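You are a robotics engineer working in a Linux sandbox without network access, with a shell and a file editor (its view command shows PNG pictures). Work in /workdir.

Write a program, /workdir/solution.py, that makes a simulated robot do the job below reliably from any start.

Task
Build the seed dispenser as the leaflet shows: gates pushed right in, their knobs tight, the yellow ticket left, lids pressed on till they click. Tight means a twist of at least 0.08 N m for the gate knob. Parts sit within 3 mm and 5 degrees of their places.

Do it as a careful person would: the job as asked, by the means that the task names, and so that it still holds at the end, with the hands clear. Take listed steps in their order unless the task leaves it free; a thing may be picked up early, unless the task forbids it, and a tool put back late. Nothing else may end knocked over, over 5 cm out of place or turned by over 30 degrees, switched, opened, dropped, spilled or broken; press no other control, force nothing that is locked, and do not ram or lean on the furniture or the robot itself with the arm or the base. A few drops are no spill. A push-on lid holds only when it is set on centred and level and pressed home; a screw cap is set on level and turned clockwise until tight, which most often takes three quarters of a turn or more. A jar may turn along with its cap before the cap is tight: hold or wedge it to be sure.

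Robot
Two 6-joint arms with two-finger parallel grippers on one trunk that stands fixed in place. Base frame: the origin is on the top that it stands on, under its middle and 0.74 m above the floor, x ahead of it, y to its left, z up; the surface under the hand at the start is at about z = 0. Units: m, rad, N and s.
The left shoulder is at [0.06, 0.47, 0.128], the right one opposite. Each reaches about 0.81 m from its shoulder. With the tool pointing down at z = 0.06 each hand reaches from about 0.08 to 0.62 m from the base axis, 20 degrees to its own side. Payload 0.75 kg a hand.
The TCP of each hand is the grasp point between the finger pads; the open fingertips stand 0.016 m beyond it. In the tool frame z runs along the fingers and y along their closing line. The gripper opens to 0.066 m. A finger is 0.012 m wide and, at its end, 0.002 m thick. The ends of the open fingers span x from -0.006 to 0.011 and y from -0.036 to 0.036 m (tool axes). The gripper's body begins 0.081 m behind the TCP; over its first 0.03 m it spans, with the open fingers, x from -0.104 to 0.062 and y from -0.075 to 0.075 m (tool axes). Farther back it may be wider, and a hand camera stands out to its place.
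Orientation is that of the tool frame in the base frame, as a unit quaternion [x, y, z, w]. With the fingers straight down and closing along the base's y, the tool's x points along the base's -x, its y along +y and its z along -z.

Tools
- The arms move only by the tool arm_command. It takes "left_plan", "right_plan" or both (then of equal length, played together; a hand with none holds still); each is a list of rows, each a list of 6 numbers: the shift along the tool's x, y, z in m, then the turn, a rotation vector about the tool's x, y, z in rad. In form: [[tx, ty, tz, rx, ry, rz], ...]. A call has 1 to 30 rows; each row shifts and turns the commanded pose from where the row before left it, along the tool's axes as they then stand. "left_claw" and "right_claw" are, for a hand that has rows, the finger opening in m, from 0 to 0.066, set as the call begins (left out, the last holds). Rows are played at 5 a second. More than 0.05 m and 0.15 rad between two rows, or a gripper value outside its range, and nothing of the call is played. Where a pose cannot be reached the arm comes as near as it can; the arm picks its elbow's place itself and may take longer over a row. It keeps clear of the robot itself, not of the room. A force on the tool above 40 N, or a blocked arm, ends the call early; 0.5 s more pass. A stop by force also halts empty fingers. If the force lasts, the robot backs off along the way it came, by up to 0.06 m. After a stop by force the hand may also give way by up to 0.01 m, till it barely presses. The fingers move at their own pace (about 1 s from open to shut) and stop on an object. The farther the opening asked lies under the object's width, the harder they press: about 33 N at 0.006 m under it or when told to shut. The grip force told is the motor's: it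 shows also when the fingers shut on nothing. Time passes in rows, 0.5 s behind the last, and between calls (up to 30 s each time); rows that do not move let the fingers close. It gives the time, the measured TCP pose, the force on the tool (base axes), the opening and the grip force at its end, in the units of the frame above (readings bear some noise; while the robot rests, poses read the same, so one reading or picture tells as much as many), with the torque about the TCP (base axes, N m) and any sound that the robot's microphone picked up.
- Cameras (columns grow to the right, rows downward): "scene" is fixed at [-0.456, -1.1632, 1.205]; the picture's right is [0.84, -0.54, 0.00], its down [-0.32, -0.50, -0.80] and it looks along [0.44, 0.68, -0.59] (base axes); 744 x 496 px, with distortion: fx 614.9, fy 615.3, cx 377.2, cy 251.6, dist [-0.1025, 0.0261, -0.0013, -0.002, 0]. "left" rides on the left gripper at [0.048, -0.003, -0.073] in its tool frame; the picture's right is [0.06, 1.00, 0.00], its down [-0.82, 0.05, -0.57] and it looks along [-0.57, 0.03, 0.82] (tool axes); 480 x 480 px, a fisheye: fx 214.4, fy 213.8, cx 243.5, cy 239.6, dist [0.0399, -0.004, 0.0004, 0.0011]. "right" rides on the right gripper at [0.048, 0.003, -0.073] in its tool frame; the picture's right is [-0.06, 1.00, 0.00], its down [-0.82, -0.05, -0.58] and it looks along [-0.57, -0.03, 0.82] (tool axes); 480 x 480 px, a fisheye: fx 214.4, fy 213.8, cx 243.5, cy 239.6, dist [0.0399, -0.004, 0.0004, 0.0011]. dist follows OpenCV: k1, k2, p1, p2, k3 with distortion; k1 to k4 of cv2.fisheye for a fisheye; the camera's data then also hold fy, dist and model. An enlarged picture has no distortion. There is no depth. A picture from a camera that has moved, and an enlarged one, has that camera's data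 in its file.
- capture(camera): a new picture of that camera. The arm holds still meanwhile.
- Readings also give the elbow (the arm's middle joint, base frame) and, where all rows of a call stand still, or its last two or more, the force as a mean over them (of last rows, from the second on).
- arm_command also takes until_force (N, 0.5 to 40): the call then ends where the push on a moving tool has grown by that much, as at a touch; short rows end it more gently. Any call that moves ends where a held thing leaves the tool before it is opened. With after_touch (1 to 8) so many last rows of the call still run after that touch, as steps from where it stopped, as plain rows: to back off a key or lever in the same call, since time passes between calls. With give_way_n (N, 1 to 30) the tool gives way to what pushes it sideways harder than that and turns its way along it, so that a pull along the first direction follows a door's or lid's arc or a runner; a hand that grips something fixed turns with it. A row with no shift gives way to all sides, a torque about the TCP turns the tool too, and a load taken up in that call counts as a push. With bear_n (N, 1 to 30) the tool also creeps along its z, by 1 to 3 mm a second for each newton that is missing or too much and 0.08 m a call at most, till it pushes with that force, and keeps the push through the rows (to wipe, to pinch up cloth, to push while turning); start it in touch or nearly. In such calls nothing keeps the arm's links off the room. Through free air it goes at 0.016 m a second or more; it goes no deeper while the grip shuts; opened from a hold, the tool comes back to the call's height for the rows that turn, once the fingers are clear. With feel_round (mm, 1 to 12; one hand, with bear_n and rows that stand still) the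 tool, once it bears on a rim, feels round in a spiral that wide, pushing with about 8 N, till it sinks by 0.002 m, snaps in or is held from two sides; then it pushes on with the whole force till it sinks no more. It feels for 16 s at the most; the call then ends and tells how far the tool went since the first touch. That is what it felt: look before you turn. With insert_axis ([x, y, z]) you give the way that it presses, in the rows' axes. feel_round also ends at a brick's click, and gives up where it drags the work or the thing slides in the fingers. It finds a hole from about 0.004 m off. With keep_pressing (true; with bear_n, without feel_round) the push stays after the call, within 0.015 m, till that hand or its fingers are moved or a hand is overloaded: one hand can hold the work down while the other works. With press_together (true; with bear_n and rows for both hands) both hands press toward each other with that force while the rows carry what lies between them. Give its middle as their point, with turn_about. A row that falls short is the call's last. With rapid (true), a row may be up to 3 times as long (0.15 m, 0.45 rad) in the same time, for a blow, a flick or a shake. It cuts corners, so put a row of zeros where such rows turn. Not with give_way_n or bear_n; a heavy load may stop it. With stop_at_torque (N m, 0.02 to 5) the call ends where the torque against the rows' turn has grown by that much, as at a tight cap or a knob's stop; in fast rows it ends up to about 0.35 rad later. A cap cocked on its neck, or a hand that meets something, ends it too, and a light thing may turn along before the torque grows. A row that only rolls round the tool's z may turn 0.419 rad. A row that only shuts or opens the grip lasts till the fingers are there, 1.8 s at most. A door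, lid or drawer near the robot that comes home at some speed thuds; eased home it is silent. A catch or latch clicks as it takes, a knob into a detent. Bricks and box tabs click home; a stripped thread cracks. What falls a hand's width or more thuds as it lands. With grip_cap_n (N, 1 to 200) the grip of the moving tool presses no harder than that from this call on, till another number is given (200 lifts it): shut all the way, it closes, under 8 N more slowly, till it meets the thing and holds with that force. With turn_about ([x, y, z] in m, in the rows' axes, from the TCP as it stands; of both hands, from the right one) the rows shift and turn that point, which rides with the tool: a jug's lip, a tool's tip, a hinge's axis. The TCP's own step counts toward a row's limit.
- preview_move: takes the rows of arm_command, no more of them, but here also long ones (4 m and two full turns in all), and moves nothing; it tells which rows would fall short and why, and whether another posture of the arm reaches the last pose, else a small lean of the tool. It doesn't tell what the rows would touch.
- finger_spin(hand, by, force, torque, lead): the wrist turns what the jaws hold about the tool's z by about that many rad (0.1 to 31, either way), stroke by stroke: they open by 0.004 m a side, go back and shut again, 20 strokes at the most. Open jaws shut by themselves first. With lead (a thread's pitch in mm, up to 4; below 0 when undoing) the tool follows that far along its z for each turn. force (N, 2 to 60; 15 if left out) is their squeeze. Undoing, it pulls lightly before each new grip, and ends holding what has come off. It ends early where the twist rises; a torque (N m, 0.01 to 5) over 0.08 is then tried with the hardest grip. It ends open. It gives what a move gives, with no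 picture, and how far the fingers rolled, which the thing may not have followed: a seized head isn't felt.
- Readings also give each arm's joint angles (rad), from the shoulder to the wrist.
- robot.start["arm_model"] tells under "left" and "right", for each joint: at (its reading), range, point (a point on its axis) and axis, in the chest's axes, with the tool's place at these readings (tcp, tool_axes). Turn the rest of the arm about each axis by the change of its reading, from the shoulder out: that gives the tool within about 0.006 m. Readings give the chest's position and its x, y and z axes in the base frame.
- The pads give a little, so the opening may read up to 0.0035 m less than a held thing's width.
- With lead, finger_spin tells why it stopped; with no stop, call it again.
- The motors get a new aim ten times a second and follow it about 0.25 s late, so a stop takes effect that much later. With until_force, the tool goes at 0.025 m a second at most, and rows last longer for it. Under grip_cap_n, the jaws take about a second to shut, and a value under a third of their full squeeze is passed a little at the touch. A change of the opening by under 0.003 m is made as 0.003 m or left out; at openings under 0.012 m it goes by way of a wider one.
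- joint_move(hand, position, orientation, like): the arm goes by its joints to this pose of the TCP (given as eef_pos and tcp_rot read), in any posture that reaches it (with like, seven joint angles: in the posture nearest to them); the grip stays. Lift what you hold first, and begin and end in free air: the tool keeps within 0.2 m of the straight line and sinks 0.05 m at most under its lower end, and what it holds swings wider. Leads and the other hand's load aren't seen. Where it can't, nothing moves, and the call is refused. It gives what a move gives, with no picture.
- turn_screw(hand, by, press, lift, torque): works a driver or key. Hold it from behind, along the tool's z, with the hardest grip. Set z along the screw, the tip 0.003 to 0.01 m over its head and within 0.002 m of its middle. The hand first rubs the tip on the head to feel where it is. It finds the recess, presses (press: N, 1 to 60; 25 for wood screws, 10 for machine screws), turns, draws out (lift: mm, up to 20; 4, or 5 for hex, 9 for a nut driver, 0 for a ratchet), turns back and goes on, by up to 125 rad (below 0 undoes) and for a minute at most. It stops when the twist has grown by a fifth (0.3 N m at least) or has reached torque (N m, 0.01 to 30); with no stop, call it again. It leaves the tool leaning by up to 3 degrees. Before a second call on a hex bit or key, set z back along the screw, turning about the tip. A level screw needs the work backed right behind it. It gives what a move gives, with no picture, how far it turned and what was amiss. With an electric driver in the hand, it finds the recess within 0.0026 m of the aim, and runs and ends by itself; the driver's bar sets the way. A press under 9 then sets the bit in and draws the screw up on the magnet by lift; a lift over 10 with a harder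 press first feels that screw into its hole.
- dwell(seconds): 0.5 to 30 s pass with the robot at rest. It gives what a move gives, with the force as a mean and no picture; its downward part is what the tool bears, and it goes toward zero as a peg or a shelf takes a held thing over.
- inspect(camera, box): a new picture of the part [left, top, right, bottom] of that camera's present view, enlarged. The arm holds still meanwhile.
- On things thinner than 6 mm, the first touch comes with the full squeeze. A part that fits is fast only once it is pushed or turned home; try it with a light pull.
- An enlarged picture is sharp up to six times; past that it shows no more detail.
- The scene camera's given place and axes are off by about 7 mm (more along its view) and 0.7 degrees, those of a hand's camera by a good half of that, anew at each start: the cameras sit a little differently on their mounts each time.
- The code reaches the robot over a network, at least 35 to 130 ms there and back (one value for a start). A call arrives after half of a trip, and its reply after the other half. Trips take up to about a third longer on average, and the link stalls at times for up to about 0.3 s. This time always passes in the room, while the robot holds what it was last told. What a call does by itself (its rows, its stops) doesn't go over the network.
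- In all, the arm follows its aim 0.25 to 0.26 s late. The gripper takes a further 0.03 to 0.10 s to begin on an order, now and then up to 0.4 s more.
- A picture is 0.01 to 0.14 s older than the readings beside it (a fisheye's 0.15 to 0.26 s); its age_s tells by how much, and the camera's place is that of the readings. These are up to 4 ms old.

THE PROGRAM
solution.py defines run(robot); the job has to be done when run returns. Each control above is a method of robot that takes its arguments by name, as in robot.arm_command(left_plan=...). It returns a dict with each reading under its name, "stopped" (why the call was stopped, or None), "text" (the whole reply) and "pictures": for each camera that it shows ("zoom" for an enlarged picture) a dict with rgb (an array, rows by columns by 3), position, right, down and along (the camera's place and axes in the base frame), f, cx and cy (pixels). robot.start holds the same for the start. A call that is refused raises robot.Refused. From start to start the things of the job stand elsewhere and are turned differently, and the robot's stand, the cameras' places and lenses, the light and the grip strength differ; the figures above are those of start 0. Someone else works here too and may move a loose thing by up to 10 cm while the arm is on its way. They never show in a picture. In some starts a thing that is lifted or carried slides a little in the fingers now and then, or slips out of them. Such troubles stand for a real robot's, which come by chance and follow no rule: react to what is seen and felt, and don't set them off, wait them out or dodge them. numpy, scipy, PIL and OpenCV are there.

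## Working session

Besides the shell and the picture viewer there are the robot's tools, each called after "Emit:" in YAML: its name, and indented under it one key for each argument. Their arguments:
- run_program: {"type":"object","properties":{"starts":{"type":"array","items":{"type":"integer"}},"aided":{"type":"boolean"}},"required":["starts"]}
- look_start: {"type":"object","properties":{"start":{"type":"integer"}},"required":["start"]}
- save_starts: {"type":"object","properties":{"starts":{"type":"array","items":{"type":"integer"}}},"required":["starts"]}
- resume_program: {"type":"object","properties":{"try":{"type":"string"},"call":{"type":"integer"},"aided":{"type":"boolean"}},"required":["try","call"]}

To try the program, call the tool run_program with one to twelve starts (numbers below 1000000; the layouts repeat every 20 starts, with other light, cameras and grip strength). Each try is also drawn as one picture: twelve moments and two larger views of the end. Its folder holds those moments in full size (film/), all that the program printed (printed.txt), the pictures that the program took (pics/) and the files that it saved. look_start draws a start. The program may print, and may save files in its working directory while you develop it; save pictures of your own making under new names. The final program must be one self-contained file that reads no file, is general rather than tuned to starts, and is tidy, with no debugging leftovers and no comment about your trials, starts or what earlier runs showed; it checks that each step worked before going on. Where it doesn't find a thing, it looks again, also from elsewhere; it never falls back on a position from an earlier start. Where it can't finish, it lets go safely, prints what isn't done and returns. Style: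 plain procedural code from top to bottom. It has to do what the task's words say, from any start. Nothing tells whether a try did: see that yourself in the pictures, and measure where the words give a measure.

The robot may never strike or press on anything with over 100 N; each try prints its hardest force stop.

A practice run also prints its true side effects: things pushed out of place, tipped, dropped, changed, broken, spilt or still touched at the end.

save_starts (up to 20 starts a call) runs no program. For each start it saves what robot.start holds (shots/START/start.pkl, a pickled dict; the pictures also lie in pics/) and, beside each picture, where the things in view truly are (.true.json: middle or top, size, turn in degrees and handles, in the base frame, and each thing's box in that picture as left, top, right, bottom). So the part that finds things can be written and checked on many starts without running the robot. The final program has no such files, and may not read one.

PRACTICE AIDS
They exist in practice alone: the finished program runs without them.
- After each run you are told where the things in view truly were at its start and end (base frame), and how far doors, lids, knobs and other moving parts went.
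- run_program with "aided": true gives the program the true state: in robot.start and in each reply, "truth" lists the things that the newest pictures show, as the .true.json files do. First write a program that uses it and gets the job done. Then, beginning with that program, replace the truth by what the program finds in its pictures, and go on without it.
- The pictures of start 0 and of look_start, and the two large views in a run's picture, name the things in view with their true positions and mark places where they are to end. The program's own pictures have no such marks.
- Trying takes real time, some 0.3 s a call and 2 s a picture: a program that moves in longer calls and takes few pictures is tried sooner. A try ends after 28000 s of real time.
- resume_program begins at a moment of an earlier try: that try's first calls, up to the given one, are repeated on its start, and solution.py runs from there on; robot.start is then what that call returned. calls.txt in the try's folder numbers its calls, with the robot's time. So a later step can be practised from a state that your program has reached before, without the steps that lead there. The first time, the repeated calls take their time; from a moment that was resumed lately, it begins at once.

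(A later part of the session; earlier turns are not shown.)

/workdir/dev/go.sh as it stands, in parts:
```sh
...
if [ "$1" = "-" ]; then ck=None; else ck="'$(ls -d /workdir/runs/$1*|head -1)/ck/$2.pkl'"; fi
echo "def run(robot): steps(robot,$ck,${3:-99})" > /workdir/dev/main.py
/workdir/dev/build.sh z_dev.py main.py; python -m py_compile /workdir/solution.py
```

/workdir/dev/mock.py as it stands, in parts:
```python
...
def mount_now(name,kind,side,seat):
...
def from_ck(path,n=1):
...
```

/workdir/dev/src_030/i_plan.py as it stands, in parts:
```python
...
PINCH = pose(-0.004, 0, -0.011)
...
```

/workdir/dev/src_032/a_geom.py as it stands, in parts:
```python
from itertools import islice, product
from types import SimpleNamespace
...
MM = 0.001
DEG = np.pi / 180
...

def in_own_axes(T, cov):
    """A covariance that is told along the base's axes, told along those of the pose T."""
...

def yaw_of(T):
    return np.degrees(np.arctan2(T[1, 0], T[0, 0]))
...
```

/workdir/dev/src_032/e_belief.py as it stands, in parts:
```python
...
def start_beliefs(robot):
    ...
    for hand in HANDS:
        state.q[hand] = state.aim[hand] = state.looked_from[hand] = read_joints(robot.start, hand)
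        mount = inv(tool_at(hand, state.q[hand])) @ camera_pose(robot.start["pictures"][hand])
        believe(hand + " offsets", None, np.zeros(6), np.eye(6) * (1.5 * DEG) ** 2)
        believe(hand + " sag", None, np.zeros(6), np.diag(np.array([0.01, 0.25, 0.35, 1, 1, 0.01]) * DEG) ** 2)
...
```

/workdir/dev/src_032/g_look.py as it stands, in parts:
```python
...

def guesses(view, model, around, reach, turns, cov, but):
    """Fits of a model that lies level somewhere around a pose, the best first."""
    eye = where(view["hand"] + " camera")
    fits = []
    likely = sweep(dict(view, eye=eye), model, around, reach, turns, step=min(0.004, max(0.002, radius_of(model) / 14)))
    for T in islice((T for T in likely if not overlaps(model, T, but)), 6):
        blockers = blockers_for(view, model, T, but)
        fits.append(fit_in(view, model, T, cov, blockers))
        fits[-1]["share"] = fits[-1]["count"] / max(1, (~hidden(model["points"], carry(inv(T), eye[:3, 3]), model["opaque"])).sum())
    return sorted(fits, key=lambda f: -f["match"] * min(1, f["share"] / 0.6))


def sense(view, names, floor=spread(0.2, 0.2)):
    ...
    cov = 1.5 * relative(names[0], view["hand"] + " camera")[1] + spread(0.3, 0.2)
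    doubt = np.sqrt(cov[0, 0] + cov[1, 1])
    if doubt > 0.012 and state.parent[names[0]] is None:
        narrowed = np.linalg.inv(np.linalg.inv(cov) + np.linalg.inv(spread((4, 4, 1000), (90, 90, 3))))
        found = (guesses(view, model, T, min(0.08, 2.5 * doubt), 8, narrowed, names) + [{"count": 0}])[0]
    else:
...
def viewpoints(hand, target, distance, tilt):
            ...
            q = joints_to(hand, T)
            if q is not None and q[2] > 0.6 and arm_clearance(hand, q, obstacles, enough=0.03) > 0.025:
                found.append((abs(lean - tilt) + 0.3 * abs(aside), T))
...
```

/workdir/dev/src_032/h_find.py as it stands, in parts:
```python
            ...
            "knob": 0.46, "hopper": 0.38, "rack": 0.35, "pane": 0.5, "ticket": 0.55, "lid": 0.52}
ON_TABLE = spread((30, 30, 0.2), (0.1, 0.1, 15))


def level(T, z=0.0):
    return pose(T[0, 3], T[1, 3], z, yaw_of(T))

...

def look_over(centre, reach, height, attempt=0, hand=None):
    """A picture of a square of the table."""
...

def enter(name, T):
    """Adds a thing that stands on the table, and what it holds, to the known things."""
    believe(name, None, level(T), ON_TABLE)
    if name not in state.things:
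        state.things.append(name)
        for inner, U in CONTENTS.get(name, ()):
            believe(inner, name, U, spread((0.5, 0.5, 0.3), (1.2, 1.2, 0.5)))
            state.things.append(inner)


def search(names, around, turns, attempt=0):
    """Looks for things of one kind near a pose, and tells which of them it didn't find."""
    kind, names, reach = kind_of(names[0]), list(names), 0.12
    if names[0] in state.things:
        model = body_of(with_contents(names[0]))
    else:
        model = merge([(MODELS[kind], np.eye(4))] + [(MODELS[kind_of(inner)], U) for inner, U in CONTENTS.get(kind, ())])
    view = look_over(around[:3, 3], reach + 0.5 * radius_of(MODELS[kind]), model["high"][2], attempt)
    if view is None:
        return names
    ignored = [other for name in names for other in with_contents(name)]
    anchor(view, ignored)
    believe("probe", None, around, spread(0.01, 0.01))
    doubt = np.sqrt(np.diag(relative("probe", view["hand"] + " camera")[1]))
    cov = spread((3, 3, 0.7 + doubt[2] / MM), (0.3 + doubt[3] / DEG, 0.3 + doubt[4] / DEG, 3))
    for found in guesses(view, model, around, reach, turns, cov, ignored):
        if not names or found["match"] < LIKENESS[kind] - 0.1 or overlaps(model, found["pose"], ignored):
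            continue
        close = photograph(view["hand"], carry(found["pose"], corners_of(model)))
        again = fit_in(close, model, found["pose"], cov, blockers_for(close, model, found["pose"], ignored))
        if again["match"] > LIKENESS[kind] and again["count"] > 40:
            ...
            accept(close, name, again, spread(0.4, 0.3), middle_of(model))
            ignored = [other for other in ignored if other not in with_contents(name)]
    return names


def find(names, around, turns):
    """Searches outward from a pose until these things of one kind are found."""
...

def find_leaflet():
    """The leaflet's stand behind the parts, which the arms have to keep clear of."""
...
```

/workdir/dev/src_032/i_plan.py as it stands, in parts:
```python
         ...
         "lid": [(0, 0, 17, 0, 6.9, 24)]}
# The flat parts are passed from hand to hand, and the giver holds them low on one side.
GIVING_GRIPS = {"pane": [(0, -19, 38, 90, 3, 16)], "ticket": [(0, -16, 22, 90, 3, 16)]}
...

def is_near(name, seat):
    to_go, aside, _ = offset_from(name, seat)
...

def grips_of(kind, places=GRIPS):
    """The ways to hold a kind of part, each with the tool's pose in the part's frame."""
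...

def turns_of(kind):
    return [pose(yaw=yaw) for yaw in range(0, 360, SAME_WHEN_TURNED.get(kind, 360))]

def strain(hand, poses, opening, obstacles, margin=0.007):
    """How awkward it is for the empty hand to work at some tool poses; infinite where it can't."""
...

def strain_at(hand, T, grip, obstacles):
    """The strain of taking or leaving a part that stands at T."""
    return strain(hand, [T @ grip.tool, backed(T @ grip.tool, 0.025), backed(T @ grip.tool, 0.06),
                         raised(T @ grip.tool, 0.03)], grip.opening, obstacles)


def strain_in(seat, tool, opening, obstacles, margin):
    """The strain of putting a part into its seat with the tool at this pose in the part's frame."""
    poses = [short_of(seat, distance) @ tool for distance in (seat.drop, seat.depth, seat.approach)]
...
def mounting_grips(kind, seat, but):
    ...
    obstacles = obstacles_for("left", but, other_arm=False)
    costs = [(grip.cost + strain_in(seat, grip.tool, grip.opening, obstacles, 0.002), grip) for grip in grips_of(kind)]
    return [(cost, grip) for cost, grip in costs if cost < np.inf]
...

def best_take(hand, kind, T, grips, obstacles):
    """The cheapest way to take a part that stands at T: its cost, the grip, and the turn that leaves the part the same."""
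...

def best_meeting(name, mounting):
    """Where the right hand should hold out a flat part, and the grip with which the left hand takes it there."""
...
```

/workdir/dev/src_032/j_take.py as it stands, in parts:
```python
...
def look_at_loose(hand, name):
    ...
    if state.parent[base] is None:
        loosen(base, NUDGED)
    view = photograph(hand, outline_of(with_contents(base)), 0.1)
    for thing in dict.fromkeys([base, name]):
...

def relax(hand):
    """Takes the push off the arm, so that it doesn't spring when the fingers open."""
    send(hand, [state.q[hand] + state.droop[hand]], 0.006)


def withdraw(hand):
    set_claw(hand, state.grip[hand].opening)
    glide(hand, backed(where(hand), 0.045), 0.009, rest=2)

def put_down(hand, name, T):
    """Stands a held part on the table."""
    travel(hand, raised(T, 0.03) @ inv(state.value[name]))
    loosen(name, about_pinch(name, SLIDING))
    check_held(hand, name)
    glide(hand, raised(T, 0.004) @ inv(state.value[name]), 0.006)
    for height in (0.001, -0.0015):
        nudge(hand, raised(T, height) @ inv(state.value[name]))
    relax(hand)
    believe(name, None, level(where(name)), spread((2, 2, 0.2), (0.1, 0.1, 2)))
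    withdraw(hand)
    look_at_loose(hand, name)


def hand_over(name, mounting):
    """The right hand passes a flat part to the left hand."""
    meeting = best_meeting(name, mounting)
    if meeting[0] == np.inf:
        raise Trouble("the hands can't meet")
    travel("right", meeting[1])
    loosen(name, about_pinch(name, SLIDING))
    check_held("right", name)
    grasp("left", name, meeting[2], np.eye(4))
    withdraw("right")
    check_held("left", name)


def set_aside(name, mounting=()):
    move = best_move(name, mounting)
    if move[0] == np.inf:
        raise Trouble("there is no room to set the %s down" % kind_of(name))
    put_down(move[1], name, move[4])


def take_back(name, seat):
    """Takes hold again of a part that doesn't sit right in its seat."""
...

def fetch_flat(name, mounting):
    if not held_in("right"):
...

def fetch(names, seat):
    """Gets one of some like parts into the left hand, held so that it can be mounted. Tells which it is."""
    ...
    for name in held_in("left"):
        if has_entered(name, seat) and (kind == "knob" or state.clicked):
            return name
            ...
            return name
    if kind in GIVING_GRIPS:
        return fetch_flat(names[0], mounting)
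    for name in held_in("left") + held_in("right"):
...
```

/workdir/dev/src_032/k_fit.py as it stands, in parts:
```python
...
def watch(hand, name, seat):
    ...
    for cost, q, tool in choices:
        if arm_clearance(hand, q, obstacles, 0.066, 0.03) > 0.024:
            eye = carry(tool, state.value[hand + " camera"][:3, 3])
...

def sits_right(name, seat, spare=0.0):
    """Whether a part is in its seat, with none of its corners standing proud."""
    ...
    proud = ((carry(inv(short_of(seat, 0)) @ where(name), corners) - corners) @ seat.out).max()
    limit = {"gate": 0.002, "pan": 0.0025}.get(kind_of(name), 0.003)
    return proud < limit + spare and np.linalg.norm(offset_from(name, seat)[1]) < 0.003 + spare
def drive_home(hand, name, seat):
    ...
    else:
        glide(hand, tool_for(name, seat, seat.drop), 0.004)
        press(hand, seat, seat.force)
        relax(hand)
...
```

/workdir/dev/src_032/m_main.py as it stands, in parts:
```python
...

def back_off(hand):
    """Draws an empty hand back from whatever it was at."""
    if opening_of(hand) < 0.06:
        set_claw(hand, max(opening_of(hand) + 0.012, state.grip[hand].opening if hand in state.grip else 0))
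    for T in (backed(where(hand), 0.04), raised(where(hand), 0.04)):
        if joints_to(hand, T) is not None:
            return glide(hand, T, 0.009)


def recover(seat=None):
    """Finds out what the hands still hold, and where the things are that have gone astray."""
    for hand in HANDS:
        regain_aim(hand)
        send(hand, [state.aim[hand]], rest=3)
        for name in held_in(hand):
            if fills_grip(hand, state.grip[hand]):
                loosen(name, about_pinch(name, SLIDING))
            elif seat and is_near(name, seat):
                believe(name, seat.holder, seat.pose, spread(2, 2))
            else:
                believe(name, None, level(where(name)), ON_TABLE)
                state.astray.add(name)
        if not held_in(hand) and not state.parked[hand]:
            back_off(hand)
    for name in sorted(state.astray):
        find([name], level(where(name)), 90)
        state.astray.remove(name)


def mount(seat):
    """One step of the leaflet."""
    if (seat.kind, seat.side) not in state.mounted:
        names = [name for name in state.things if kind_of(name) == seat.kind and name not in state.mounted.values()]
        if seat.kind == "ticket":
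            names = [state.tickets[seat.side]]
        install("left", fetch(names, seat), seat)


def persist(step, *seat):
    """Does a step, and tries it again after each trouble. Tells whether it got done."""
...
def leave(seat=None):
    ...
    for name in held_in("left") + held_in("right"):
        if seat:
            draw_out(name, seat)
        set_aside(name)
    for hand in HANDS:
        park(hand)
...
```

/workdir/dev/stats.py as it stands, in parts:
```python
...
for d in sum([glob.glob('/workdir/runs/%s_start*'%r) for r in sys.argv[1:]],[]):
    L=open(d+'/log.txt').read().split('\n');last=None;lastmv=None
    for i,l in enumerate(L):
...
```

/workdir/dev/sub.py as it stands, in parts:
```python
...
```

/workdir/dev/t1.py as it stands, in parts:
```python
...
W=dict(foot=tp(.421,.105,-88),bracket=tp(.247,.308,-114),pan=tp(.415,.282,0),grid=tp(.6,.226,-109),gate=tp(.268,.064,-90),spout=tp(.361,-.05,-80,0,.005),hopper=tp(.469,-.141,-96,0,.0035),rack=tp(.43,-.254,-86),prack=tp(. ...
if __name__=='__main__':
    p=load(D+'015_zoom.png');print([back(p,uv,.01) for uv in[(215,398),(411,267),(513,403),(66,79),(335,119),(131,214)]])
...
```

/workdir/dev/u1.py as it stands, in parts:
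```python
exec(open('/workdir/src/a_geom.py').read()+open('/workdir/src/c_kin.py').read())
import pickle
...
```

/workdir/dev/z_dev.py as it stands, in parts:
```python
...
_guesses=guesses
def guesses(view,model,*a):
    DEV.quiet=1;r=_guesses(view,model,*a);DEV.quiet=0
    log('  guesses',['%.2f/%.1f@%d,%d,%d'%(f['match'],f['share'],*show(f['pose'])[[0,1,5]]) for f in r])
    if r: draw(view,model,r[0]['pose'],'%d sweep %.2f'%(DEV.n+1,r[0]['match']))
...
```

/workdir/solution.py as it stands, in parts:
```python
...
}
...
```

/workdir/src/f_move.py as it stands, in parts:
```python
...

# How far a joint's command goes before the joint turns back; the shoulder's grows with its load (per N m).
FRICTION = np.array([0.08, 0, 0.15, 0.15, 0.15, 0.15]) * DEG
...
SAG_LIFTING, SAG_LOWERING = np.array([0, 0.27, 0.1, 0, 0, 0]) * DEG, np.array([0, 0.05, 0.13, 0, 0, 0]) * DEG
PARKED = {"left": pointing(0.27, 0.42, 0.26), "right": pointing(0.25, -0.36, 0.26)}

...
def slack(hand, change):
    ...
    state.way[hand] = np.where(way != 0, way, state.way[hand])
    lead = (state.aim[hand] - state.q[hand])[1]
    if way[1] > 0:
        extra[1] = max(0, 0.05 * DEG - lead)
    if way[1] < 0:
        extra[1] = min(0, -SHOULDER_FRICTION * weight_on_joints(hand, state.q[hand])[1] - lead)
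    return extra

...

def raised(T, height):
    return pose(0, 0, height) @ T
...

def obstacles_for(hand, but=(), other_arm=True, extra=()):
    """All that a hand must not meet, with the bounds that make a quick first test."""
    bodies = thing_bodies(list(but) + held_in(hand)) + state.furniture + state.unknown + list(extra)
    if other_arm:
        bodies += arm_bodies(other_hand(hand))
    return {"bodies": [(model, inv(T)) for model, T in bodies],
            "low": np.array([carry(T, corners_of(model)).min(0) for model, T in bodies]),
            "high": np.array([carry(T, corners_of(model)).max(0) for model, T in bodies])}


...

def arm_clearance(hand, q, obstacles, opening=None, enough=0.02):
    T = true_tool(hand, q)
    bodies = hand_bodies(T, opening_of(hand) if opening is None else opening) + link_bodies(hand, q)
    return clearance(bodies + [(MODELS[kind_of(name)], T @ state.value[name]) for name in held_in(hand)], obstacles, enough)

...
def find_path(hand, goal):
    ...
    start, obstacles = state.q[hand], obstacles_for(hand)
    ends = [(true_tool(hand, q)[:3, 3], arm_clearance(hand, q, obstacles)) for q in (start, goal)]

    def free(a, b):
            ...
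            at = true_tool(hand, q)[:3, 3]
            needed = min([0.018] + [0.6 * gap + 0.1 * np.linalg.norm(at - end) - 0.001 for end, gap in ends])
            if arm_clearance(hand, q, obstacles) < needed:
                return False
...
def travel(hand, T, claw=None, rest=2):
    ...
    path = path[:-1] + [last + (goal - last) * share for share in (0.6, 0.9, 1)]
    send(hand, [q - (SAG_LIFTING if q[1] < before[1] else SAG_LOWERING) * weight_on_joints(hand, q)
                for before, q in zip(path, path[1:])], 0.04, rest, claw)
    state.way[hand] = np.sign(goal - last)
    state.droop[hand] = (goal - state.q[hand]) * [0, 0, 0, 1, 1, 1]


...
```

```bash
cd /workdir; cat > /tmp/w/e7.py <<'E'
import sys;sys.path.insert(0,'/workdir/dev')
from sub import *
# ---------------- moving
between('f_move.py','# How far a joint\'s command','PARKED =','''# How far a joint's command goes before the joint turns back.
FRICTION = np.array([0.08, 0, 0.15, 0.15, 0.15, 0.15]) * DEG
# How far a joint hangs below its command for each N m that it bears, by what it last did.
SAG_LIFTING, SAG_RESTING, SAG_LOWERING = 0.25 * DEG, 0.12 * DEG, 0.05 * DEG
''')
sub('f_move.py','''    lead = (state.aim[hand] - state.q[hand])[1]
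    if way[1] > 0:
        extra[1] = max(0, 0.05 * DEG - lead)
    if way[1] < 0:
        extra[1] = min(0, -SHOULDER_FRICTION * weight_on_joints(hand, state.q[hand])[1] - lead)
''','''    sag, load = (state.q[hand] - state.aim[hand])[1], weight_on_joints(hand, state.q[hand])[1]
    if way[1] > 0:
        extra[1] = max(0, sag - SAG_LOWERING * load)
    if way[1] < 0:
        extra[1] = min(0, sag - 0.95 * SAG_LIFTING * load)
''')
sub('f_move.py','''    send(hand, [q - (SAG_LIFTING if q[1] < before[1] else SAG_LOWERING) * weight_on_joints(hand, q)
                for before, q in zip(path, path[1:])], 0.04, rest, claw)
    state.way[hand] = np.sign(goal - last)
    state.droop[hand] = (goal - state.q[hand]) * [0, 0, 0, 1, 1, 1]
''','''    send(hand, [q - np.where(q < before, SAG_LIFTING, SAG_LOWERING) * weight_on_joints(hand, q) * [0, 1, 1, 0, 0, 0]
                for before, q in zip(path, path[1:])], 0.04, rest, claw)
    state.way[hand] = np.sign(goal - last)
    state.droop[hand] = (goal - state.q[hand]) * [0, 0, 0, 1, 1, 1]
    if rest and span(hand, goal, state.q[hand]) > 0.03:
        raise Trouble("the %s arm is held up" % hand)
''')
sub('f_move.py','''def raised(T, height):''','''def relax(hand):
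    """Takes the push off the arm, so that it doesn't spring when the fingers open."""
    sag = SAG_RESTING * weight_on_joints(hand, state.q[hand]) * [0, 1, 1, 0, 0, 0]
    send(hand, [state.q[hand] + state.droop[hand] - sag], 0.006)


def raised(T, height):''')
between('j_take.py','def relax(hand)','def withdraw','')
sub('f_move.py','''            needed = min([0.018] + [0.6 * gap + 0.1 * np.linalg.norm(at - end) - 0.001 for end, gap in ends])
            if arm_clearance(hand, q, obstacles) < needed:''','''            needed = min([0.024] + [0.7 * gap + 0.12 * np.linalg.norm(at - end) - 0.001 for end, gap in ends])
            if arm_clearance(hand, q, obstacles) < needed:''')
sub('f_move.py','def arm_clearance(hand, q, obstacles, opening=None, enough=0.02):','def arm_clearance(hand, q, obstacles, opening=None):')
sub('f_move.py','state.value[name]) for name in held_in(hand)], obstacles, enough)','state.value[name]) for name in held_in(hand)], obstacles, 0.03)')
sub('g_look.py','arm_clearance(hand, q, obstacles, enough=0.03)','arm_clearance(hand, q, obstacles)')
sub('k_fit.py','arm_clearance(hand, q, obstacles, 0.066, 0.03)','arm_clearance(hand, q, obstacles, 0.066)')

# ---------------- geometry
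between('a_geom.py','def in_own_axes','def yaw_of','''def in_own_axes(T, cov, point):
    """A covariance about a point of the pose T and along the base's axes, told about and along T itself."""
    A = adjoint(inv(T) @ pose(*carry(T, point)))
    return A @ cov @ A.T


def stands(T):
    return T[2, 2] > 0.97


''')

# ---------------- looking
sub('g_look.py','''def guesses(view, model, around, reach, turns, cov, but):
    """Fits of a model that lies level somewhere around a pose, the best first."""
    eye = where(view["hand"] + " camera")
    fits = []
    likely = sweep(dict(view, eye=eye), model, around, reach, turns, step=min(0.004, max(0.002, radius_of(model) / 14)))
    for T in islice((T for T in likely if not overlaps(model, T, but)), 6):
        blockers = blockers_for(view, model, T, but)
        fits.append(fit_in(view, model, T, cov, blockers))
        fits[-1]["share"] = fits[-1]["count"] / max(1, (~hidden(model["points"], carry(inv(T), eye[:3, 3]), model["opaque"])).sum())
    return sorted(fits, key=lambda f: -f["match"] * min(1, f["share"] / 0.6))
''','''def guesses(view, model, around, reach, turns, cov, but, most=6):
    """Fits of a model that is shifted along the table and turned on it from a pose, the best first.
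    Unless the known things' edges are masked, places where these stand are left out."""
    eye = where(view["hand"] + " camera")
    fits = []
    likely = sweep(dict(view, eye=eye), model, around, reach, turns, step=min(0.004, max(0.002, radius_of(model) / 14)))
    for T in islice((T for T in likely if "unexplained" in view or not overlaps(model, T, but)), most):
        found = fit_in(view, model, T, cov, blockers_for(view, model, T, but))
        facing = (~hidden(model["points"], carry(inv(T), eye[:3, 3]), model["opaque"])).sum()
        fits.append(dict(found, merit=found["match"] * min(1, found["count"] / max(1, 0.6 * facing))))
    return sorted(fits, key=lambda found: -found["merit"])
''')
sub('g_look.py','''    doubt = np.sqrt(cov[0, 0] + cov[1, 1])
    if doubt > 0.012 and state.parent[names[0]] is None:
        narrowed = np.linalg.inv(np.linalg.inv(cov) + np.linalg.inv(spread((4, 4, 1000), (90, 90, 3))))
''','''    doubt = np.sqrt(np.trace(T[:2, :3] @ cov[:3, :3] @ T[:2, :3].T))
    if doubt > 0.012 and state.parent[names[0]] is None:
        limit = in_own_axes(T, spread((4, 4, 1000), (90, 90, 3)), middle_of(model))
        narrowed = np.linalg.inv(np.linalg.inv(cov) + np.linalg.inv(limit))
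''')

# ---------------- finding
between('h_find.py','def look_over','def enter','''def look_over(centre, reach, height, attempt=0, hand=None, farthest=0.36):
    """A picture of a square of the table."""
    hand = hand or nearer_hand(centre)
    target = np.array([centre[0], centre[1], 0.3 * height])
    poses = viewpoints(hand, target, min(farthest, 2.2 * reach + 0.7 * height), 10 + 25 * (attempt % 2))
    if not poses:
        park(other_hand(hand))
        poses = viewpoints(hand, target, 0.3, 30)
    if not poses:
        return None
    travel(hand, poses[min(2 * attempt, len(poses) - 1)], claw=None if held_in(hand) else 0.066)
    return photograph(hand, np.array(slab(centre[0], centre[1], 2 * reach, 2 * reach, 0, 0.3 * height)), 0.0)


''')
between('h_find.py','def find(names','def find_leaflet','''def outward_from(around):
    """A pose, twice, and then poses all over the table, the nearest first."""
    shifts = sorted(product(np.arange(-4, 5) * 0.13, np.arange(-7, 8) * 0.13), key=np.linalg.norm)
    poses = [pose(*shift) @ around for shift in shifts[1:]]
    return [around, around] + [T for T in poses if 0.02 < T[0, 3] < 0.72 and abs(T[1, 3] - 0.08) < 0.55]


def find(names, around, turns):
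    """Searches outward from a pose until these things of one kind are found."""
    for attempt, T in enumerate(outward_from(around)):
        if names:
            names = search(names, T, turns if attempt == 0 else min(90, 2 * turns), attempt if attempt < 2 else 0)
    if names:
        raise Trouble("can't find the " + kind_of(names[0]))


def stray_fits(name, around, reach, attempt):
    """Takes a picture near a pose and fits a thing to it in each way that it may lie, also on other things."""
    kind, group = kind_of(name), with_contents(name)
    model, hand = body_of(group), nearer_hand(around[:3, 3])
    hand = other_hand(hand) if held_in(hand) and abs(around[1, 3]) < 0.2 else hand
    park(other_hand(hand))
    view = look_over(around[:3, 3], reach + 0.8 * radius_of(model), 2 * radius_of(model), attempt, hand, 0.27)
    if view is None:
        return None, []
    anchor(view, group, 6)
    view = without_known(view, group)
    fits = []
    for rest, height in product(resting_poses(kind), (0, 0.02)):
        T = raised(around, height) @ rest
        fits += guesses(view, model, T, reach, 180 if kind in TOPPLED else 90, in_own_axes(T, FALLEN, middle_of(model)), group, 3)
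    fits = [found for found in fits if -0.01 < carry(found["pose"], model["points"])[:, 2].min() and found["count"] > 40]
    return view, sorted(fits, key=lambda found: -found["merit"])


def find_again(name):
    """Searches outward for a thing that has fallen or been moved, and makes sure of it from close by."""
    kind, middle, tried = kind_of(name), middle_of(body_of(with_contents(name))), []
    before = where(name)
    for attempt, around in enumerate(outward_from(level(before @ pose(*middle)))):
        for guess in stray_fits(name, around, 0.12, attempt if attempt < 2 else 0)[1][:5]:
            at = carry(guess["pose"], middle)
            if guess["merit"] > 0.6 * LIKENESS[kind] and all(np.linalg.norm(at - other) > 0.03 for other in tried):
                tried.append(at)
                believe(name, None, guess["pose"], ANYHOW)
                view, fits = stray_fits(name, pose(*at[:2], 0, yaw_of(around)), 0.025, attempt % 2)
                if fits and fits[0]["merit"] > LIKENESS[kind] - 0.04:
                    T = fits[0]["pose"]
                    flat = T[2, 2] > np.cos(4 * DEG) and abs(T[2, 3]) < 0.004
                    believe(name, None, level(T) if flat else T, ON_TABLE if flat else ANYHOW)
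                    return accept(view, name, fits[0], spread(0.5, 0.5), middle)
        tried = tried if attempt else []
    believe(name, None, before, ANYHOW)
    raise Trouble("can't find the " + kind)


''')
sub('h_find.py','''ON_TABLE = spread((30, 30, 0.2), (0.1, 0.1, 15))
''','''ON_TABLE, ANYHOW, FALLEN = spread((30, 30, 0.2), (0.1, 0.1, 15)), spread(20, 15), spread((4, 4, 6), (6, 6, 4))
''')
between('h_find.py','''    believe(name, None, level(T), ON_TABLE)
    if name not in''','def search','''    believe(name, None, level(T), ON_TABLE)
    state.things.append(name)
    for inner, U in CONTENTS.get(name, ()):
        believe(inner, name, U, spread((0.5, 0.5, 0.3), (1.2, 1.2, 0.5)))
        state.things.append(inner)


''')
between('h_find.py','''    if names[0] in state.things:
        model = body_of''','''    believe("probe"''','''    model = merge([(MODELS[kind], np.eye(4))] + [(MODELS[kind_of(inner)], U) for inner, U in CONTENTS.get(kind, ())])
    view = look_over(around[:3, 3], reach + 0.5 * radius_of(MODELS[kind]), model["high"][2], attempt)
    if view is None:
        return names
    anchor(view)
''')
sub('h_find.py','guesses(view, model, around, reach, turns, cov, ignored):','guesses(view, model, around, reach, turns, cov, ()):')
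sub('h_find.py','overlaps(model, found["pose"], ignored):','overlaps(model, found["pose"], ()):')
sub('h_find.py','blockers_for(close, model, found["pose"], ignored))','blockers_for(close, model, found["pose"], ()))')
sub('h_find.py','''            ignored = [other for other in ignored if other not in with_contents(name)]
''','')
sub('h_find.py','def level(T, z=0.0):\n    return pose(T[0, 3], T[1, 3], z, yaw_of(T))','def level(T):\n    return pose(T[0, 3], T[1, 3], 0, yaw_of(T))')

# ---------------- planning
sub('a_geom.py','from itertools import','from functools import cache\nfrom itertools import')
sub('i_plan.py','''# The flat parts are passed''','''# More places for the pads, on parts that have toppled.
SPARE_GRIPS = {"spout": [(0, 0, 42.5, 0, 56, 66), (0, 0, 18, 0, 36, 54), (0, 0, 18, -90, 36, 54)],
               "hopper": [(12, 0, 75, 0, 58, 66), (0, 0, 8, 0, 40, 58), (0, 0, 8, -90, 40, 58)],
               "knob": [(0, 0, 9.5, 0, 25, 42)]}
# The flat parts are passed''')
between('i_plan.py','def grips_of','def turns_of','''def grips_at(places, tilts, flips=(0, 180)):
    """Ways to hold a part, each with the tool's pose in the part's frame."""
    return [SimpleNamespace(tool=pointing(x * MM, y * MM, (z + 2.2 * np.sin(2 * abs(tilt) * DEG)) * MM, yaw + flip, tilt) @ PINCH,
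                            width=width * MM, opening=opening * MM, tilt=tilt, cost=rank / 4)
            for rank, (x, y, z, yaw, width, opening) in enumerate(places) for flip in flips for tilt in tilts]


@cache
def all_grips(kind):
    """The ways to hold a kind of part from any side, in which only the pads touch it."""
    part = as_obstacles([(MODELS[kind], np.eye(4))])
    return [grip for grip in grips_at(GRIPS[kind] + SPARE_GRIPS.get(kind, []), range(-180, 180, 10))
            if all(clearance(hand_bodies(grip.tool, opening), part, 0.002, False) > 0 for opening in (grip.opening, grip.width + 0.002))]


''')
between('i_plan.py','def strain(hand','def strain_in','''def awkward(q):
    """How near postures come to a stretched arm, a straight wrist or a joint's end."""
    return 12 * (1.0 - q[..., 2]).clip(0) ** 2 + 6 * (0.7 - q[..., 4]).clip(0) ** 2 + 20 * (q[..., 4] - 1.9).clip(0) ** 2 \\
        + 0.1 * q[..., 5] ** 2 + 6 * (np.abs(q[..., 5]) - 2.4).clip(0) ** 2


def strain(hand, poses, opening, obstacles, margin=0.007):
    """How hard it is for the empty hand to work at some tool poses; infinite where it can't."""
    worst = 0.0
    for T in poses:
        q = joints_to(hand, T)
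        if q is None:
            return np.inf
        bodies = hand_bodies(T, opening)
        fingers, rest = clearance(bodies[:2], obstacles), clearance(bodies[2:] + link_bodies(hand, q), obstacles)
        if fingers < min(0.001, margin) or rest < margin:
            return np.inf
        worst = max(worst, awkward(q) + 100 * (0.02 - rest) + 300 * max(0, 0.004 - fingers))
    return worst


''')
sub('i_plan.py','''    costs = [(grip.cost + strain_in(seat, grip.tool, grip.opening, obstacles, 0.002), grip) for grip in grips_of(kind)]''',
'''    costs = [(grip.cost + (grip.tilt / 32) ** 2 + strain_in(seat, grip.tool, grip.opening, obstacles, 0.002), grip)
             for grip in grips_at(GRIPS[kind], (0,) if kind == "knob" else range(0, 51, 10))]''')
between('i_plan.py','def best_take','def best_meeting','''def staging_places(name, obstacles):
    """Poses on the table, between the arms, in which a part might be set down, each with its cost."""
    rests, spots = resting_poses(kind_of(name)), []
    middle = np.array([0.27, 0.03]) if where(name)[1, 3] < 0.2 else np.array([0.3, 0.3])
    for spot in sorted(product(np.arange(0.12, 0.52, 0.02), np.arange(-0.2, 0.5, 0.02)), key=lambda s: np.linalg.norm(s - middle)):
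        if len(spots) < 18 and all(np.hypot(*np.subtract(spot, other)) > 0.05 for other in spots):
            if clearance([(MODELS[kind_of(name)], pose(*spot) @ rests[0])], obstacles, floor=False) > 0.015:
                spots.append(spot)
    return [(3 * np.linalg.norm(spot - middle) + (0 if stands(rest) else 3), pose(*spot, 0, yaw) @ rest)
            for spot in spots for rest in rests for yaw in range(0, 360, 30)
            if not (stands(rest) and kind_of(name) in GIVING_GRIPS)]


def leaning(tools):
    """The cost of working with the tool off the vertical, the more so with its camera underneath."""
    lean = np.degrees(np.arccos(-tools[..., 2, 2].clip(-1, 1)))
    return np.where(lean < 72, (lean / 40) ** 2 + 1.5 * (-tools[..., 2, 0]).clip(0), np.inf)


def shortest_way(cost, finish, stay):
    """The cheapest chain of holds and places, where cost[hold, place] is that of taking or leaving the part there,
    finish that of ending in a hold and stay that of using a place. It starts at place 0, or else in hold 0."""
    onward = finish
    for moves in range(3):
        from_place = (cost + onward[:, None]).min(0)
        onward = np.minimum(finish, (cost + (from_place + stay)).min(1))
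    from_place = (cost + onward[:, None]).min(0)
    chain = [((cost[:, 0] + onward).argmin(), 0)] if from_place[0] < np.inf else []
    hold = chain[0][0] if chain else 0
    while onward[hold] < finish[hold]:
        place = (cost[hold] + from_place + stay).argmin()
        chain.append((hold, place))
        hold = (cost[:, place] + onward).argmin()
        chain.append((hold, place))
    return chain, sum(cost[link] for link in chain) + sum(stay[place] for _, place in chain if place) / 2 + finish[hold]


def plan_moves(name, goals, per_move):
    """Plans how to get a part into one of the holds that will do (cost, hand, grip), setting it down and taking it
    anew where needed. Tells the first step. Steps are judged by reach alone until they turn up in the best plan."""
    kind, carrier = kind_of(name), state.parent[name]
    obstacles = obstacles_for("left", [name], other_arm=False)
    present = SimpleNamespace(tool=inv(state.value[name]), opening=state.grip[carrier].opening, cost=0) if carrier in HANDS else None
    holds = [(np.inf, carrier, present)] + goals + [(np.inf, hand, grip) for hand in HANDS for grip in all_grips(kind)]
    stay, places = map(np.array, zip((np.inf, where(name)), *staging_places(name, obstacles)))
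    cost = np.full((len(holds), len(places)), np.inf, np.float32)
    for row, (_, hand, grip) in zip(cost, holds):
        for turned in turns_of(kind) if grip else ():
            tools = places @ (turned @ grip.tool)
            row[:] = np.fmin(row, awkward(postures(hand, tools)) + leaning(tools) + grip.cost + 0.8)
    cost[:, 0] = np.inf if present else cost[:, 0]
    finish, chosen = np.array([final for final, _, _ in holds], np.float32), {}
    for attempt in range(2500):
        chain, total = shortest_way(cost, finish, (stay + per_move).astype(np.float32))
        if total == np.inf:
            break
        if all(link in chosen for link in chain):
            return SimpleNamespace(cost=total, name=name, hand=holds[chain[0][0]][1], grip=holds[chain[0][0]][2],
                                   pose=chosen[chain[0]], last=len(chain) == 1)
        for hold, place in set(chain) - set(chosen):
            _, hand, grip = holds[hold]
            cost[hold, place], chosen[hold, place] = min(
                ((strain_at(hand, places[place] @ turned, grip, obstacles) + grip.cost, places[place] @ turned)
                 for turned in turns_of(kind)), key=lambda option: option[0])
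            if place and clearance([(MODELS[kind], places[place])], obstacles, floor=False) < 0.012:
                stay[place] = np.inf
    return SimpleNamespace(cost=np.inf)


''')
sub('i_plan.py','def strain_in(','''def strain_at(hand, T, grip, obstacles):
    """The strain of taking or leaving a part that lies at T."""
    tool = T @ grip.tool
    poses = [tool, backed(tool, 0.06), raised(tool, 0.04), backed(tool, 0.025)]
    return leaning(tool) + (strain(hand, poses, grip.opening, obstacles) if leaning(tool) < np.inf else 0)


def strain_in(''')
sub('f_move.py','''def obstacles_for(hand, but=(), other_arm=True, extra=()):
    """All that a hand must not meet, with the bounds that make a quick first test."""
    bodies = thing_bodies(list(but) + held_in(hand)) + state.furniture + state.unknown + list(extra)
    if other_arm:
        bodies += arm_bodies(other_hand(hand))
    return {"bodies": [(model, inv(T)) for model, T in bodies],
            "low": np.array([carry(T, corners_of(model)).min(0) for model, T in bodies]),
            "high": np.array([carry(T, corners_of(model)).max(0) for model, T in bodies])}
''','''def as_obstacles(bodies):
    """Bodies with the bounds that make a quick first test."""
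    return {"bodies": [(model, inv(T)) for model, T in bodies],
            "low": np.array([carry(T, corners_of(model)).min(0) for model, T in bodies]),
            "high": np.array([carry(T, corners_of(model)).max(0) for model, T in bodies])}


def obstacles_for(hand, but=(), other_arm=True, extra=()):
    """All that a hand must not meet."""
    bodies = thing_bodies(list(but) + held_in(hand)) + state.furniture + state.unknown + list(extra)
    return as_obstacles(bodies + (arm_bodies(other_hand(hand)) if other_arm else []))
''')

# ---------------- taking
sub('j_take.py','''        loosen(base, NUDGED)
''','''        loosen(base, in_own_axes(where(base), NUDGED, (0, 0, 0)))
''')
between('j_take.py','def put_down','def hand_over','''def put_down(hand, name, T):
    """Sets a held part down on the table."""
    travel(hand, raised(T, 0.03) @ inv(state.value[name]))
    loosen(name, about_pinch(name, SLIDING))
    check_held(hand, name)
    glide(hand, raised(T, 0.004) @ inv(state.value[name]), 0.006)
    for height in (0.001, -0.0015):
        nudge(hand, raised(T, height) @ inv(state.value[name]))
    relax(hand)
    if stands(T):
        believe(name, None, level(where(name)), spread((2, 2, 0.2), (0.1, 0.1, 2)))
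    else:
        believe(name, None, where(name), in_own_axes(T, FALLEN, middle_of(MODELS[kind_of(name)])))
    withdraw(hand)
    look_at_loose(hand, name)


def bring(names, goals):
    """Gets one of some like parts into one of the holds that will do. Tells which part it is."""
    for moves in range(9):
        held = [name for name in names if state.parent[name] in HANDS]
        step = min((plan_moves(name, goals, 1.5 + moves / 2) for name in held or names), key=lambda step: step.cost)
        if step.cost == np.inf:
            break
        if held:
            put_down(step.hand, step.name, step.pose)
        else:
            take(step.hand, step.name, step.grip, inv(where(step.name)) @ step.pose)
            if step.last:
                return step.name
    raise Trouble("no hand can take the " + kind_of(names[0]), *(name for name in names if state.parent[name] not in HANDS))


''')
between('j_take.py','def set_aside','def take_back','''def set_aside(name):
    step = plan_moves(name, [(0, state.parent[name], grip) for grip in all_grips(kind_of(name))], 0)
    if step.cost == np.inf:
        raise Trouble("there is no room to set the %s down" % kind_of(name))
    put_down(step.hand, name, step.pose)


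''')
between('j_take.py','def fetch_flat','def fetch(','')
between('j_take.py','''    if kind in GIVING_GRIPS:
        return fetch_flat''',None,'''    if kind not in GIVING_GRIPS:
        return bring(names, [(cost, "left", grip) for cost, grip in mounting])
    if not held_in("right"):
        bring(names[:1], [((60 - grip.tilt) / 8, "right", grip) for grip in grips_at(GIVING_GRIPS[kind], (60, 50), (0,))])
    hand_over(held_in("right")[0], mounting)
    return held_in("left")[0]


''')

# ---------------- fitting
sub('k_fit.py','def sits_right','''def slide_in(hand, name, seat):
    """Pushes a gate along its slot in short steps. It is set straight first, and again wherever it jams."""
    jammed = True
    for step in range(14):
        if jammed:
            relax(hand)
            loosen(name, about_pinch(name, SLIDING))
            look_at_joint(name, seat)
            nudge(hand, tool_for(name, seat, offset_from(name, seat)[0] + (0.003 if step else 0)))
        to_go = offset_from(name, seat)[0]
        if to_go < 0.004:
            return
        glide(hand, pose(*-where(seat.holder)[:3, :3] @ seat.out * min(to_go, 0.009)) @ where(hand), 0.004)
        jammed = offset_from(name, seat)[0] > max(0.004, to_go - 0.003)
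    raise Trouble("the gate jams")


def sits_right''')
sub('k_fit.py','''        glide(hand, tool_for(name, seat, seat.drop), 0.004)
''','''        if kind_of(name) == "gate":
            slide_in(hand, name, seat)
        glide(hand, tool_for(name, seat, seat.drop), 0.004)
''')
sub('k_fit.py','{"gate": 0.002, "pan": 0.0025}','{"gate": 0.002, "pan": 0.0025, "grid": 0.004}')

# ---------------- main
between('m_main.py','def back_off','def mount(','''def back_off(hand):
    """Draws an empty hand back from whatever it was at, and up over whatever may have fallen."""
    if opening_of(hand) < 0.06:
        set_claw(hand, max(opening_of(hand) + 0.012, state.grip[hand].opening if hand in state.grip else 0))
    for back, up in ((0.04, 0), (0, min(0.08, 0.16 - where(hand)[2, 3]))):
        T = raised(backed(where(hand), back), up)
        if back + up > 0 and joints_to(hand, T) is not None:
            glide(hand, T, 0.009)


def recover(seat=None):
    """Finds out what the hands still hold, and where the things are that have gone astray."""
    for hand in HANDS:
        regain_aim(hand)
        if hand in state.droop:
            relax(hand)
        send(hand, [state.aim[hand]], rest=3)
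        for name in held_in(hand):
            if fills_grip(hand, state.grip[hand]):
                loosen(name, about_pinch(name, SLIDING))
            elif seat and is_near(name, seat):
                believe(name, seat.holder, seat.pose, spread(2, 2))
            else:
                believe(name, None, level(where(name)), ANYHOW)
                state.astray.add(name)
        if not held_in(hand) and not state.parked[hand]:
            back_off(hand)
    for name in held_in("left") if seat and state.astray else ():
        if is_fast(name, seat):
            believe(name, seat.holder, seat.pose, spread(2, 2))
            back_off("left")
        else:
            draw_out(name, seat)
    for name in sorted(state.astray):
        find_again(name)
        state.astray.remove(name)


''')
sub('i_plan.py','def is_near','''def is_fast(name, seat):
    """Whether a part may have caught in its seat, so that it mustn't be pulled at."""
    return has_entered(name, seat) and (seat.kind == "knob" or state.clicked)


def is_near''')
sub('j_take.py','if has_entered(name, seat) and (kind == "knob" or state.clicked):','if is_fast(name, seat):')
sub('m_main.py','''        if seat:
            draw_out(name, seat)
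        set_aside(name)
''','''        if seat and is_fast(name, seat):
            believe(name, seat.holder, seat.pose, spread(2, 2))
            withdraw("left")
        else:
            if seat:
                draw_out(name, seat)
            set_aside(name)
''')
E
python /tmp/w/e7.py && sed -i "s/^def guesses(view,model,\*a):/def guesses(view,model,*a):/; s/f\['share'\]/f['merit']/; s/'%.2f\/%.1f@/'%.2f\/%.2f@/" dev/z_dev.py && dev/go.sh - 0 99 && python -m pyflakes solution.py 2>/dev/null | head -20
```

```text
(no output)
```

```bash
cd /workdir; cat > /tmp/w/e8.py <<'E'
import sys;sys.path.insert(0,'/workdir/dev')
from sub import *
sub('m_main.py','''        if hand in state.droop:
            relax(hand)
''','''        relax(hand)
''')
sub('e_belief.py','''        state.q[hand] = state.aim[hand] = state.looked_from[hand] = read_joints(robot.start, hand)
''','''        state.q[hand] = state.aim[hand] = state.looked_from[hand] = read_joints(robot.start, hand)
        state.way[hand] = state.droop[hand] = np.zeros(6)
''')
E
python /tmp/w/e8.py; cat > dev/plan_test.py <<'E'
import sys;sys.path.insert(0,'/workdir/dev')
from mock import *
import glob,re
out=[]
S.sense=lambda *a,**k:.8
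S.sense_together=lambda *a,**k:.8
S.photograph=lambda h,*a:dict(hand=h)
S.weight0=S.weight_on_joints;S.SAG_LIFTING=S.SAG_LOWERING=S.SAG_RESTING=0
oc=S.close_on
def gd(g):
    T=g.tool@inv(PINCH);return 'z%d:%d/%d'%(T[2,3]*1e3,round(np.degrees(np.arctan2(T[1,1],T[0,1]))-90+180)%360-180,g.tilt)
def co(h,n,g,t): state.robot.o[h]=g.width;sc=S.set_claw;S.set_claw=lambda h,o:sc(h,g.width);oc(h,n,g,t);S.set_claw=sc;out.append('%s:%s(%s)'%(h[0],n.replace(' ','')[:3]+n[-1],gd(g)))
S.close_on=co
S.press=lambda *a:None
S.screw_on=lambda h,n,s:S.glide(h,tool_for(n,s,0))
S.click_on=lambda h,n,s:S.glide(h,tool_for(n,s,0))
S.slack=lambda h,c:np.zeros(6)
S.sits_right=lambda *a:True
pd=S.put_down
def p(h,n,T): out.append('@%d,%d,%d%s'%(*show(T)[[0,1,5]],'' if stands(T) else 'L'));pd(h,n,T)
S.put_down=p
lj=S.look_at_joint
def l(n,s):
    if state.parked['right'] and kind_of(n)!='knob': out.append('NOWATCH')
    return lj(n,s)
S.look_at_joint=l
wd=S.wander
def w(*a): out.append('RRT');return wd(*a)
S.wander=w
def survey_ck(n):
    for d in sorted(glob.glob('/workdir/runs/0[23]*_start%d'%n)+glob.glob('/workdir/runs/0[23]*_start%d'%(n+20)),reverse=True):
        try: m=re.search(r'CHECKPOINT survey call (\d+)',open(d+'/log.txt').read())
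        except Exception: continue
        if m and int(m.group(1))<200: return d+'/ck/%s.pkl'%m.group(1)
def load(n):
    r=from_ck(survey_ck(n));state.unsure=set()
    for k,v in dict(astray=set(),clicked=False,doubts=[]).items(): vars(state).setdefault(k,v)
    return r
def skip(first):
    for kind,side in LEAFLET[:first]:
        names=[n for n in state.things if kind_of(n)==kind and n not in state.mounted.values()]
        mount_now(names[0],kind,side,seat_for(kind,side))
if __name__=='__main__':
  first,last=int(sys.argv[1]),int(sys.argv[2])
  for n in map(int,sys.argv[3:]):
    r=load(n);out.clear();t=time.time();skip(first)
    try:
        for kind,side in LEAFLET[first:last]: S.mount(seat_for(kind,side))
    except Trouble as e: out.append('FAIL %s %s'%(e,[f.name for f in traceback.extract_tb(e.__traceback__)][1:]))
    print(n,'cpu %.0fs sim %.0f calls %d'%(time.time()-t,r.t,r.calls),' '.join(out),flush=True)
E
dev/build.sh; cd /tmp/w; python - <<'E'
import sys,time;sys.path.insert(0,'/workdir')
import solution as S
for k in S.GRIPS:
    t=time.time();g=S.all_grips(k);d={}
    for x in g: d.setdefault(int(x.cost*4),set()).add(x.tilt)
    print(k,len(g),'%.1fs'%(time.time()-t),{r:(min(v),max(v),len(v)) for r,v in d.items()})
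E
timeout 550 python /workdir/dev/plan_test.py 0 19 0 1
```

```text
panel 52 0.0s {0: (-130, 120, 26)}
pan 52 0.0s {0: (-60, 60, 13), 1: (-60, 60, 13)}
grid 75 0.1s {0: (-180, 170, 19), 1: (-180, 170, 19)}
bracket 31 0.0s {0: (-180, 170, 16)}
spout 211 0.1s {0: (-70, 80, 16), 1: (-70, 80, 16), 2: (-180, 170, 36), 3: (-180, 170, 19), 4: (-180, 170, 19)}
gate 31 0.0s {0: (-70, 80, 16)}
knob 144 0.1s {0: (-180, 170, 36), 1: (-180, 170, 36)}
hopper 262 0.2s {0: (-150, 140, 30), 1: (-30, 40, 8), 2: (-50, 50, 11), 3: (-50, 50, 11), 4: (-180, 170, 36), 5: (-180, 170, 19), 6: (-180, 170, 18)}
pane 72 0.0s {0: (-180, 170, 36)}
ticket 72 0.0s {0: (-180, 170, 36)}
lid 30 0.0s {0: (-70, 70, 15)}
0 cpu 56s sim 965 calls 591 l:pan2(z98:0/0) l:pan1(z98:0/0) RRT RRT RRT l:pann(z12:-90/0) NOWATCH l:grid(z8:0/0) NOWATCH l:brat(z23:0/0) l:spo2(z60:-90/20) l:spo1(z60:0/30) l:gat2(z11:0/0) l:gat1(z11:0/0) l:kno1(z11:0/0) r:kno2(z11:0/0) @240,-20,90 l:kno2(z11:0/0) l:hop2(z104:0/30) r:hop1(z103:0/0) @282,-4,-60 RRT l:hop1(z103:0/0) RRT r:pan1(z39:90/60) l:pan1(z58:-90/30) r:pan2(z39:90/60) l:pan2(z58:-90/30) r:tic2(z23:90/60) l:tic2(z39:-90/30) r:tic1(z23:90/60) l:tic1(z39:-90/30) l:lid1(z18:0/20) l:lid2(z17:0/0)
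1 cpu 55s sim 1131 calls 684 l:pan1(z99:0/20) l:pan2(z98:0/0) l:pann(z12:-90/0) NOWATCH l:grid(z8:0/10) RRT NOWATCH l:brat(z23:0/0) r:spo1(z59:0/0) @144,42,30 l:spo1(z60:-90/20) l:spo2(z59:-90/10) RRT l:gat2(z11:0/0) l:gat1(z11:0/0) r:kno1(z11:-180/0) @300,0,0 l:kno1(z11:-180/0) r:kno2(z11:-180/0) @300,0,0 l:kno2(z11:0/0) r:hop1(z103:0/0) @304,0,0 l:hop1(z105:0/40) r:hop2(z106:-180/-20) @302,-64,-60 l:hop2(z104:0/20) r:pan1(z39:90/60) l:pan1(z59:-90/40) r:pan2(z39:90/60) l:pan2(z58:-90/30) r:tic2(z23:90/60) l:tic2(z39:-90/30) r:tic1(z23:90/60) l:tic1(z39:-90/30) l:lid1(z17:0/0) @240,0,-30 l:lid1(z19:0/40) r:lid2(z17:0/0) @240,0,90 l:lid2(z18:0/20)
```

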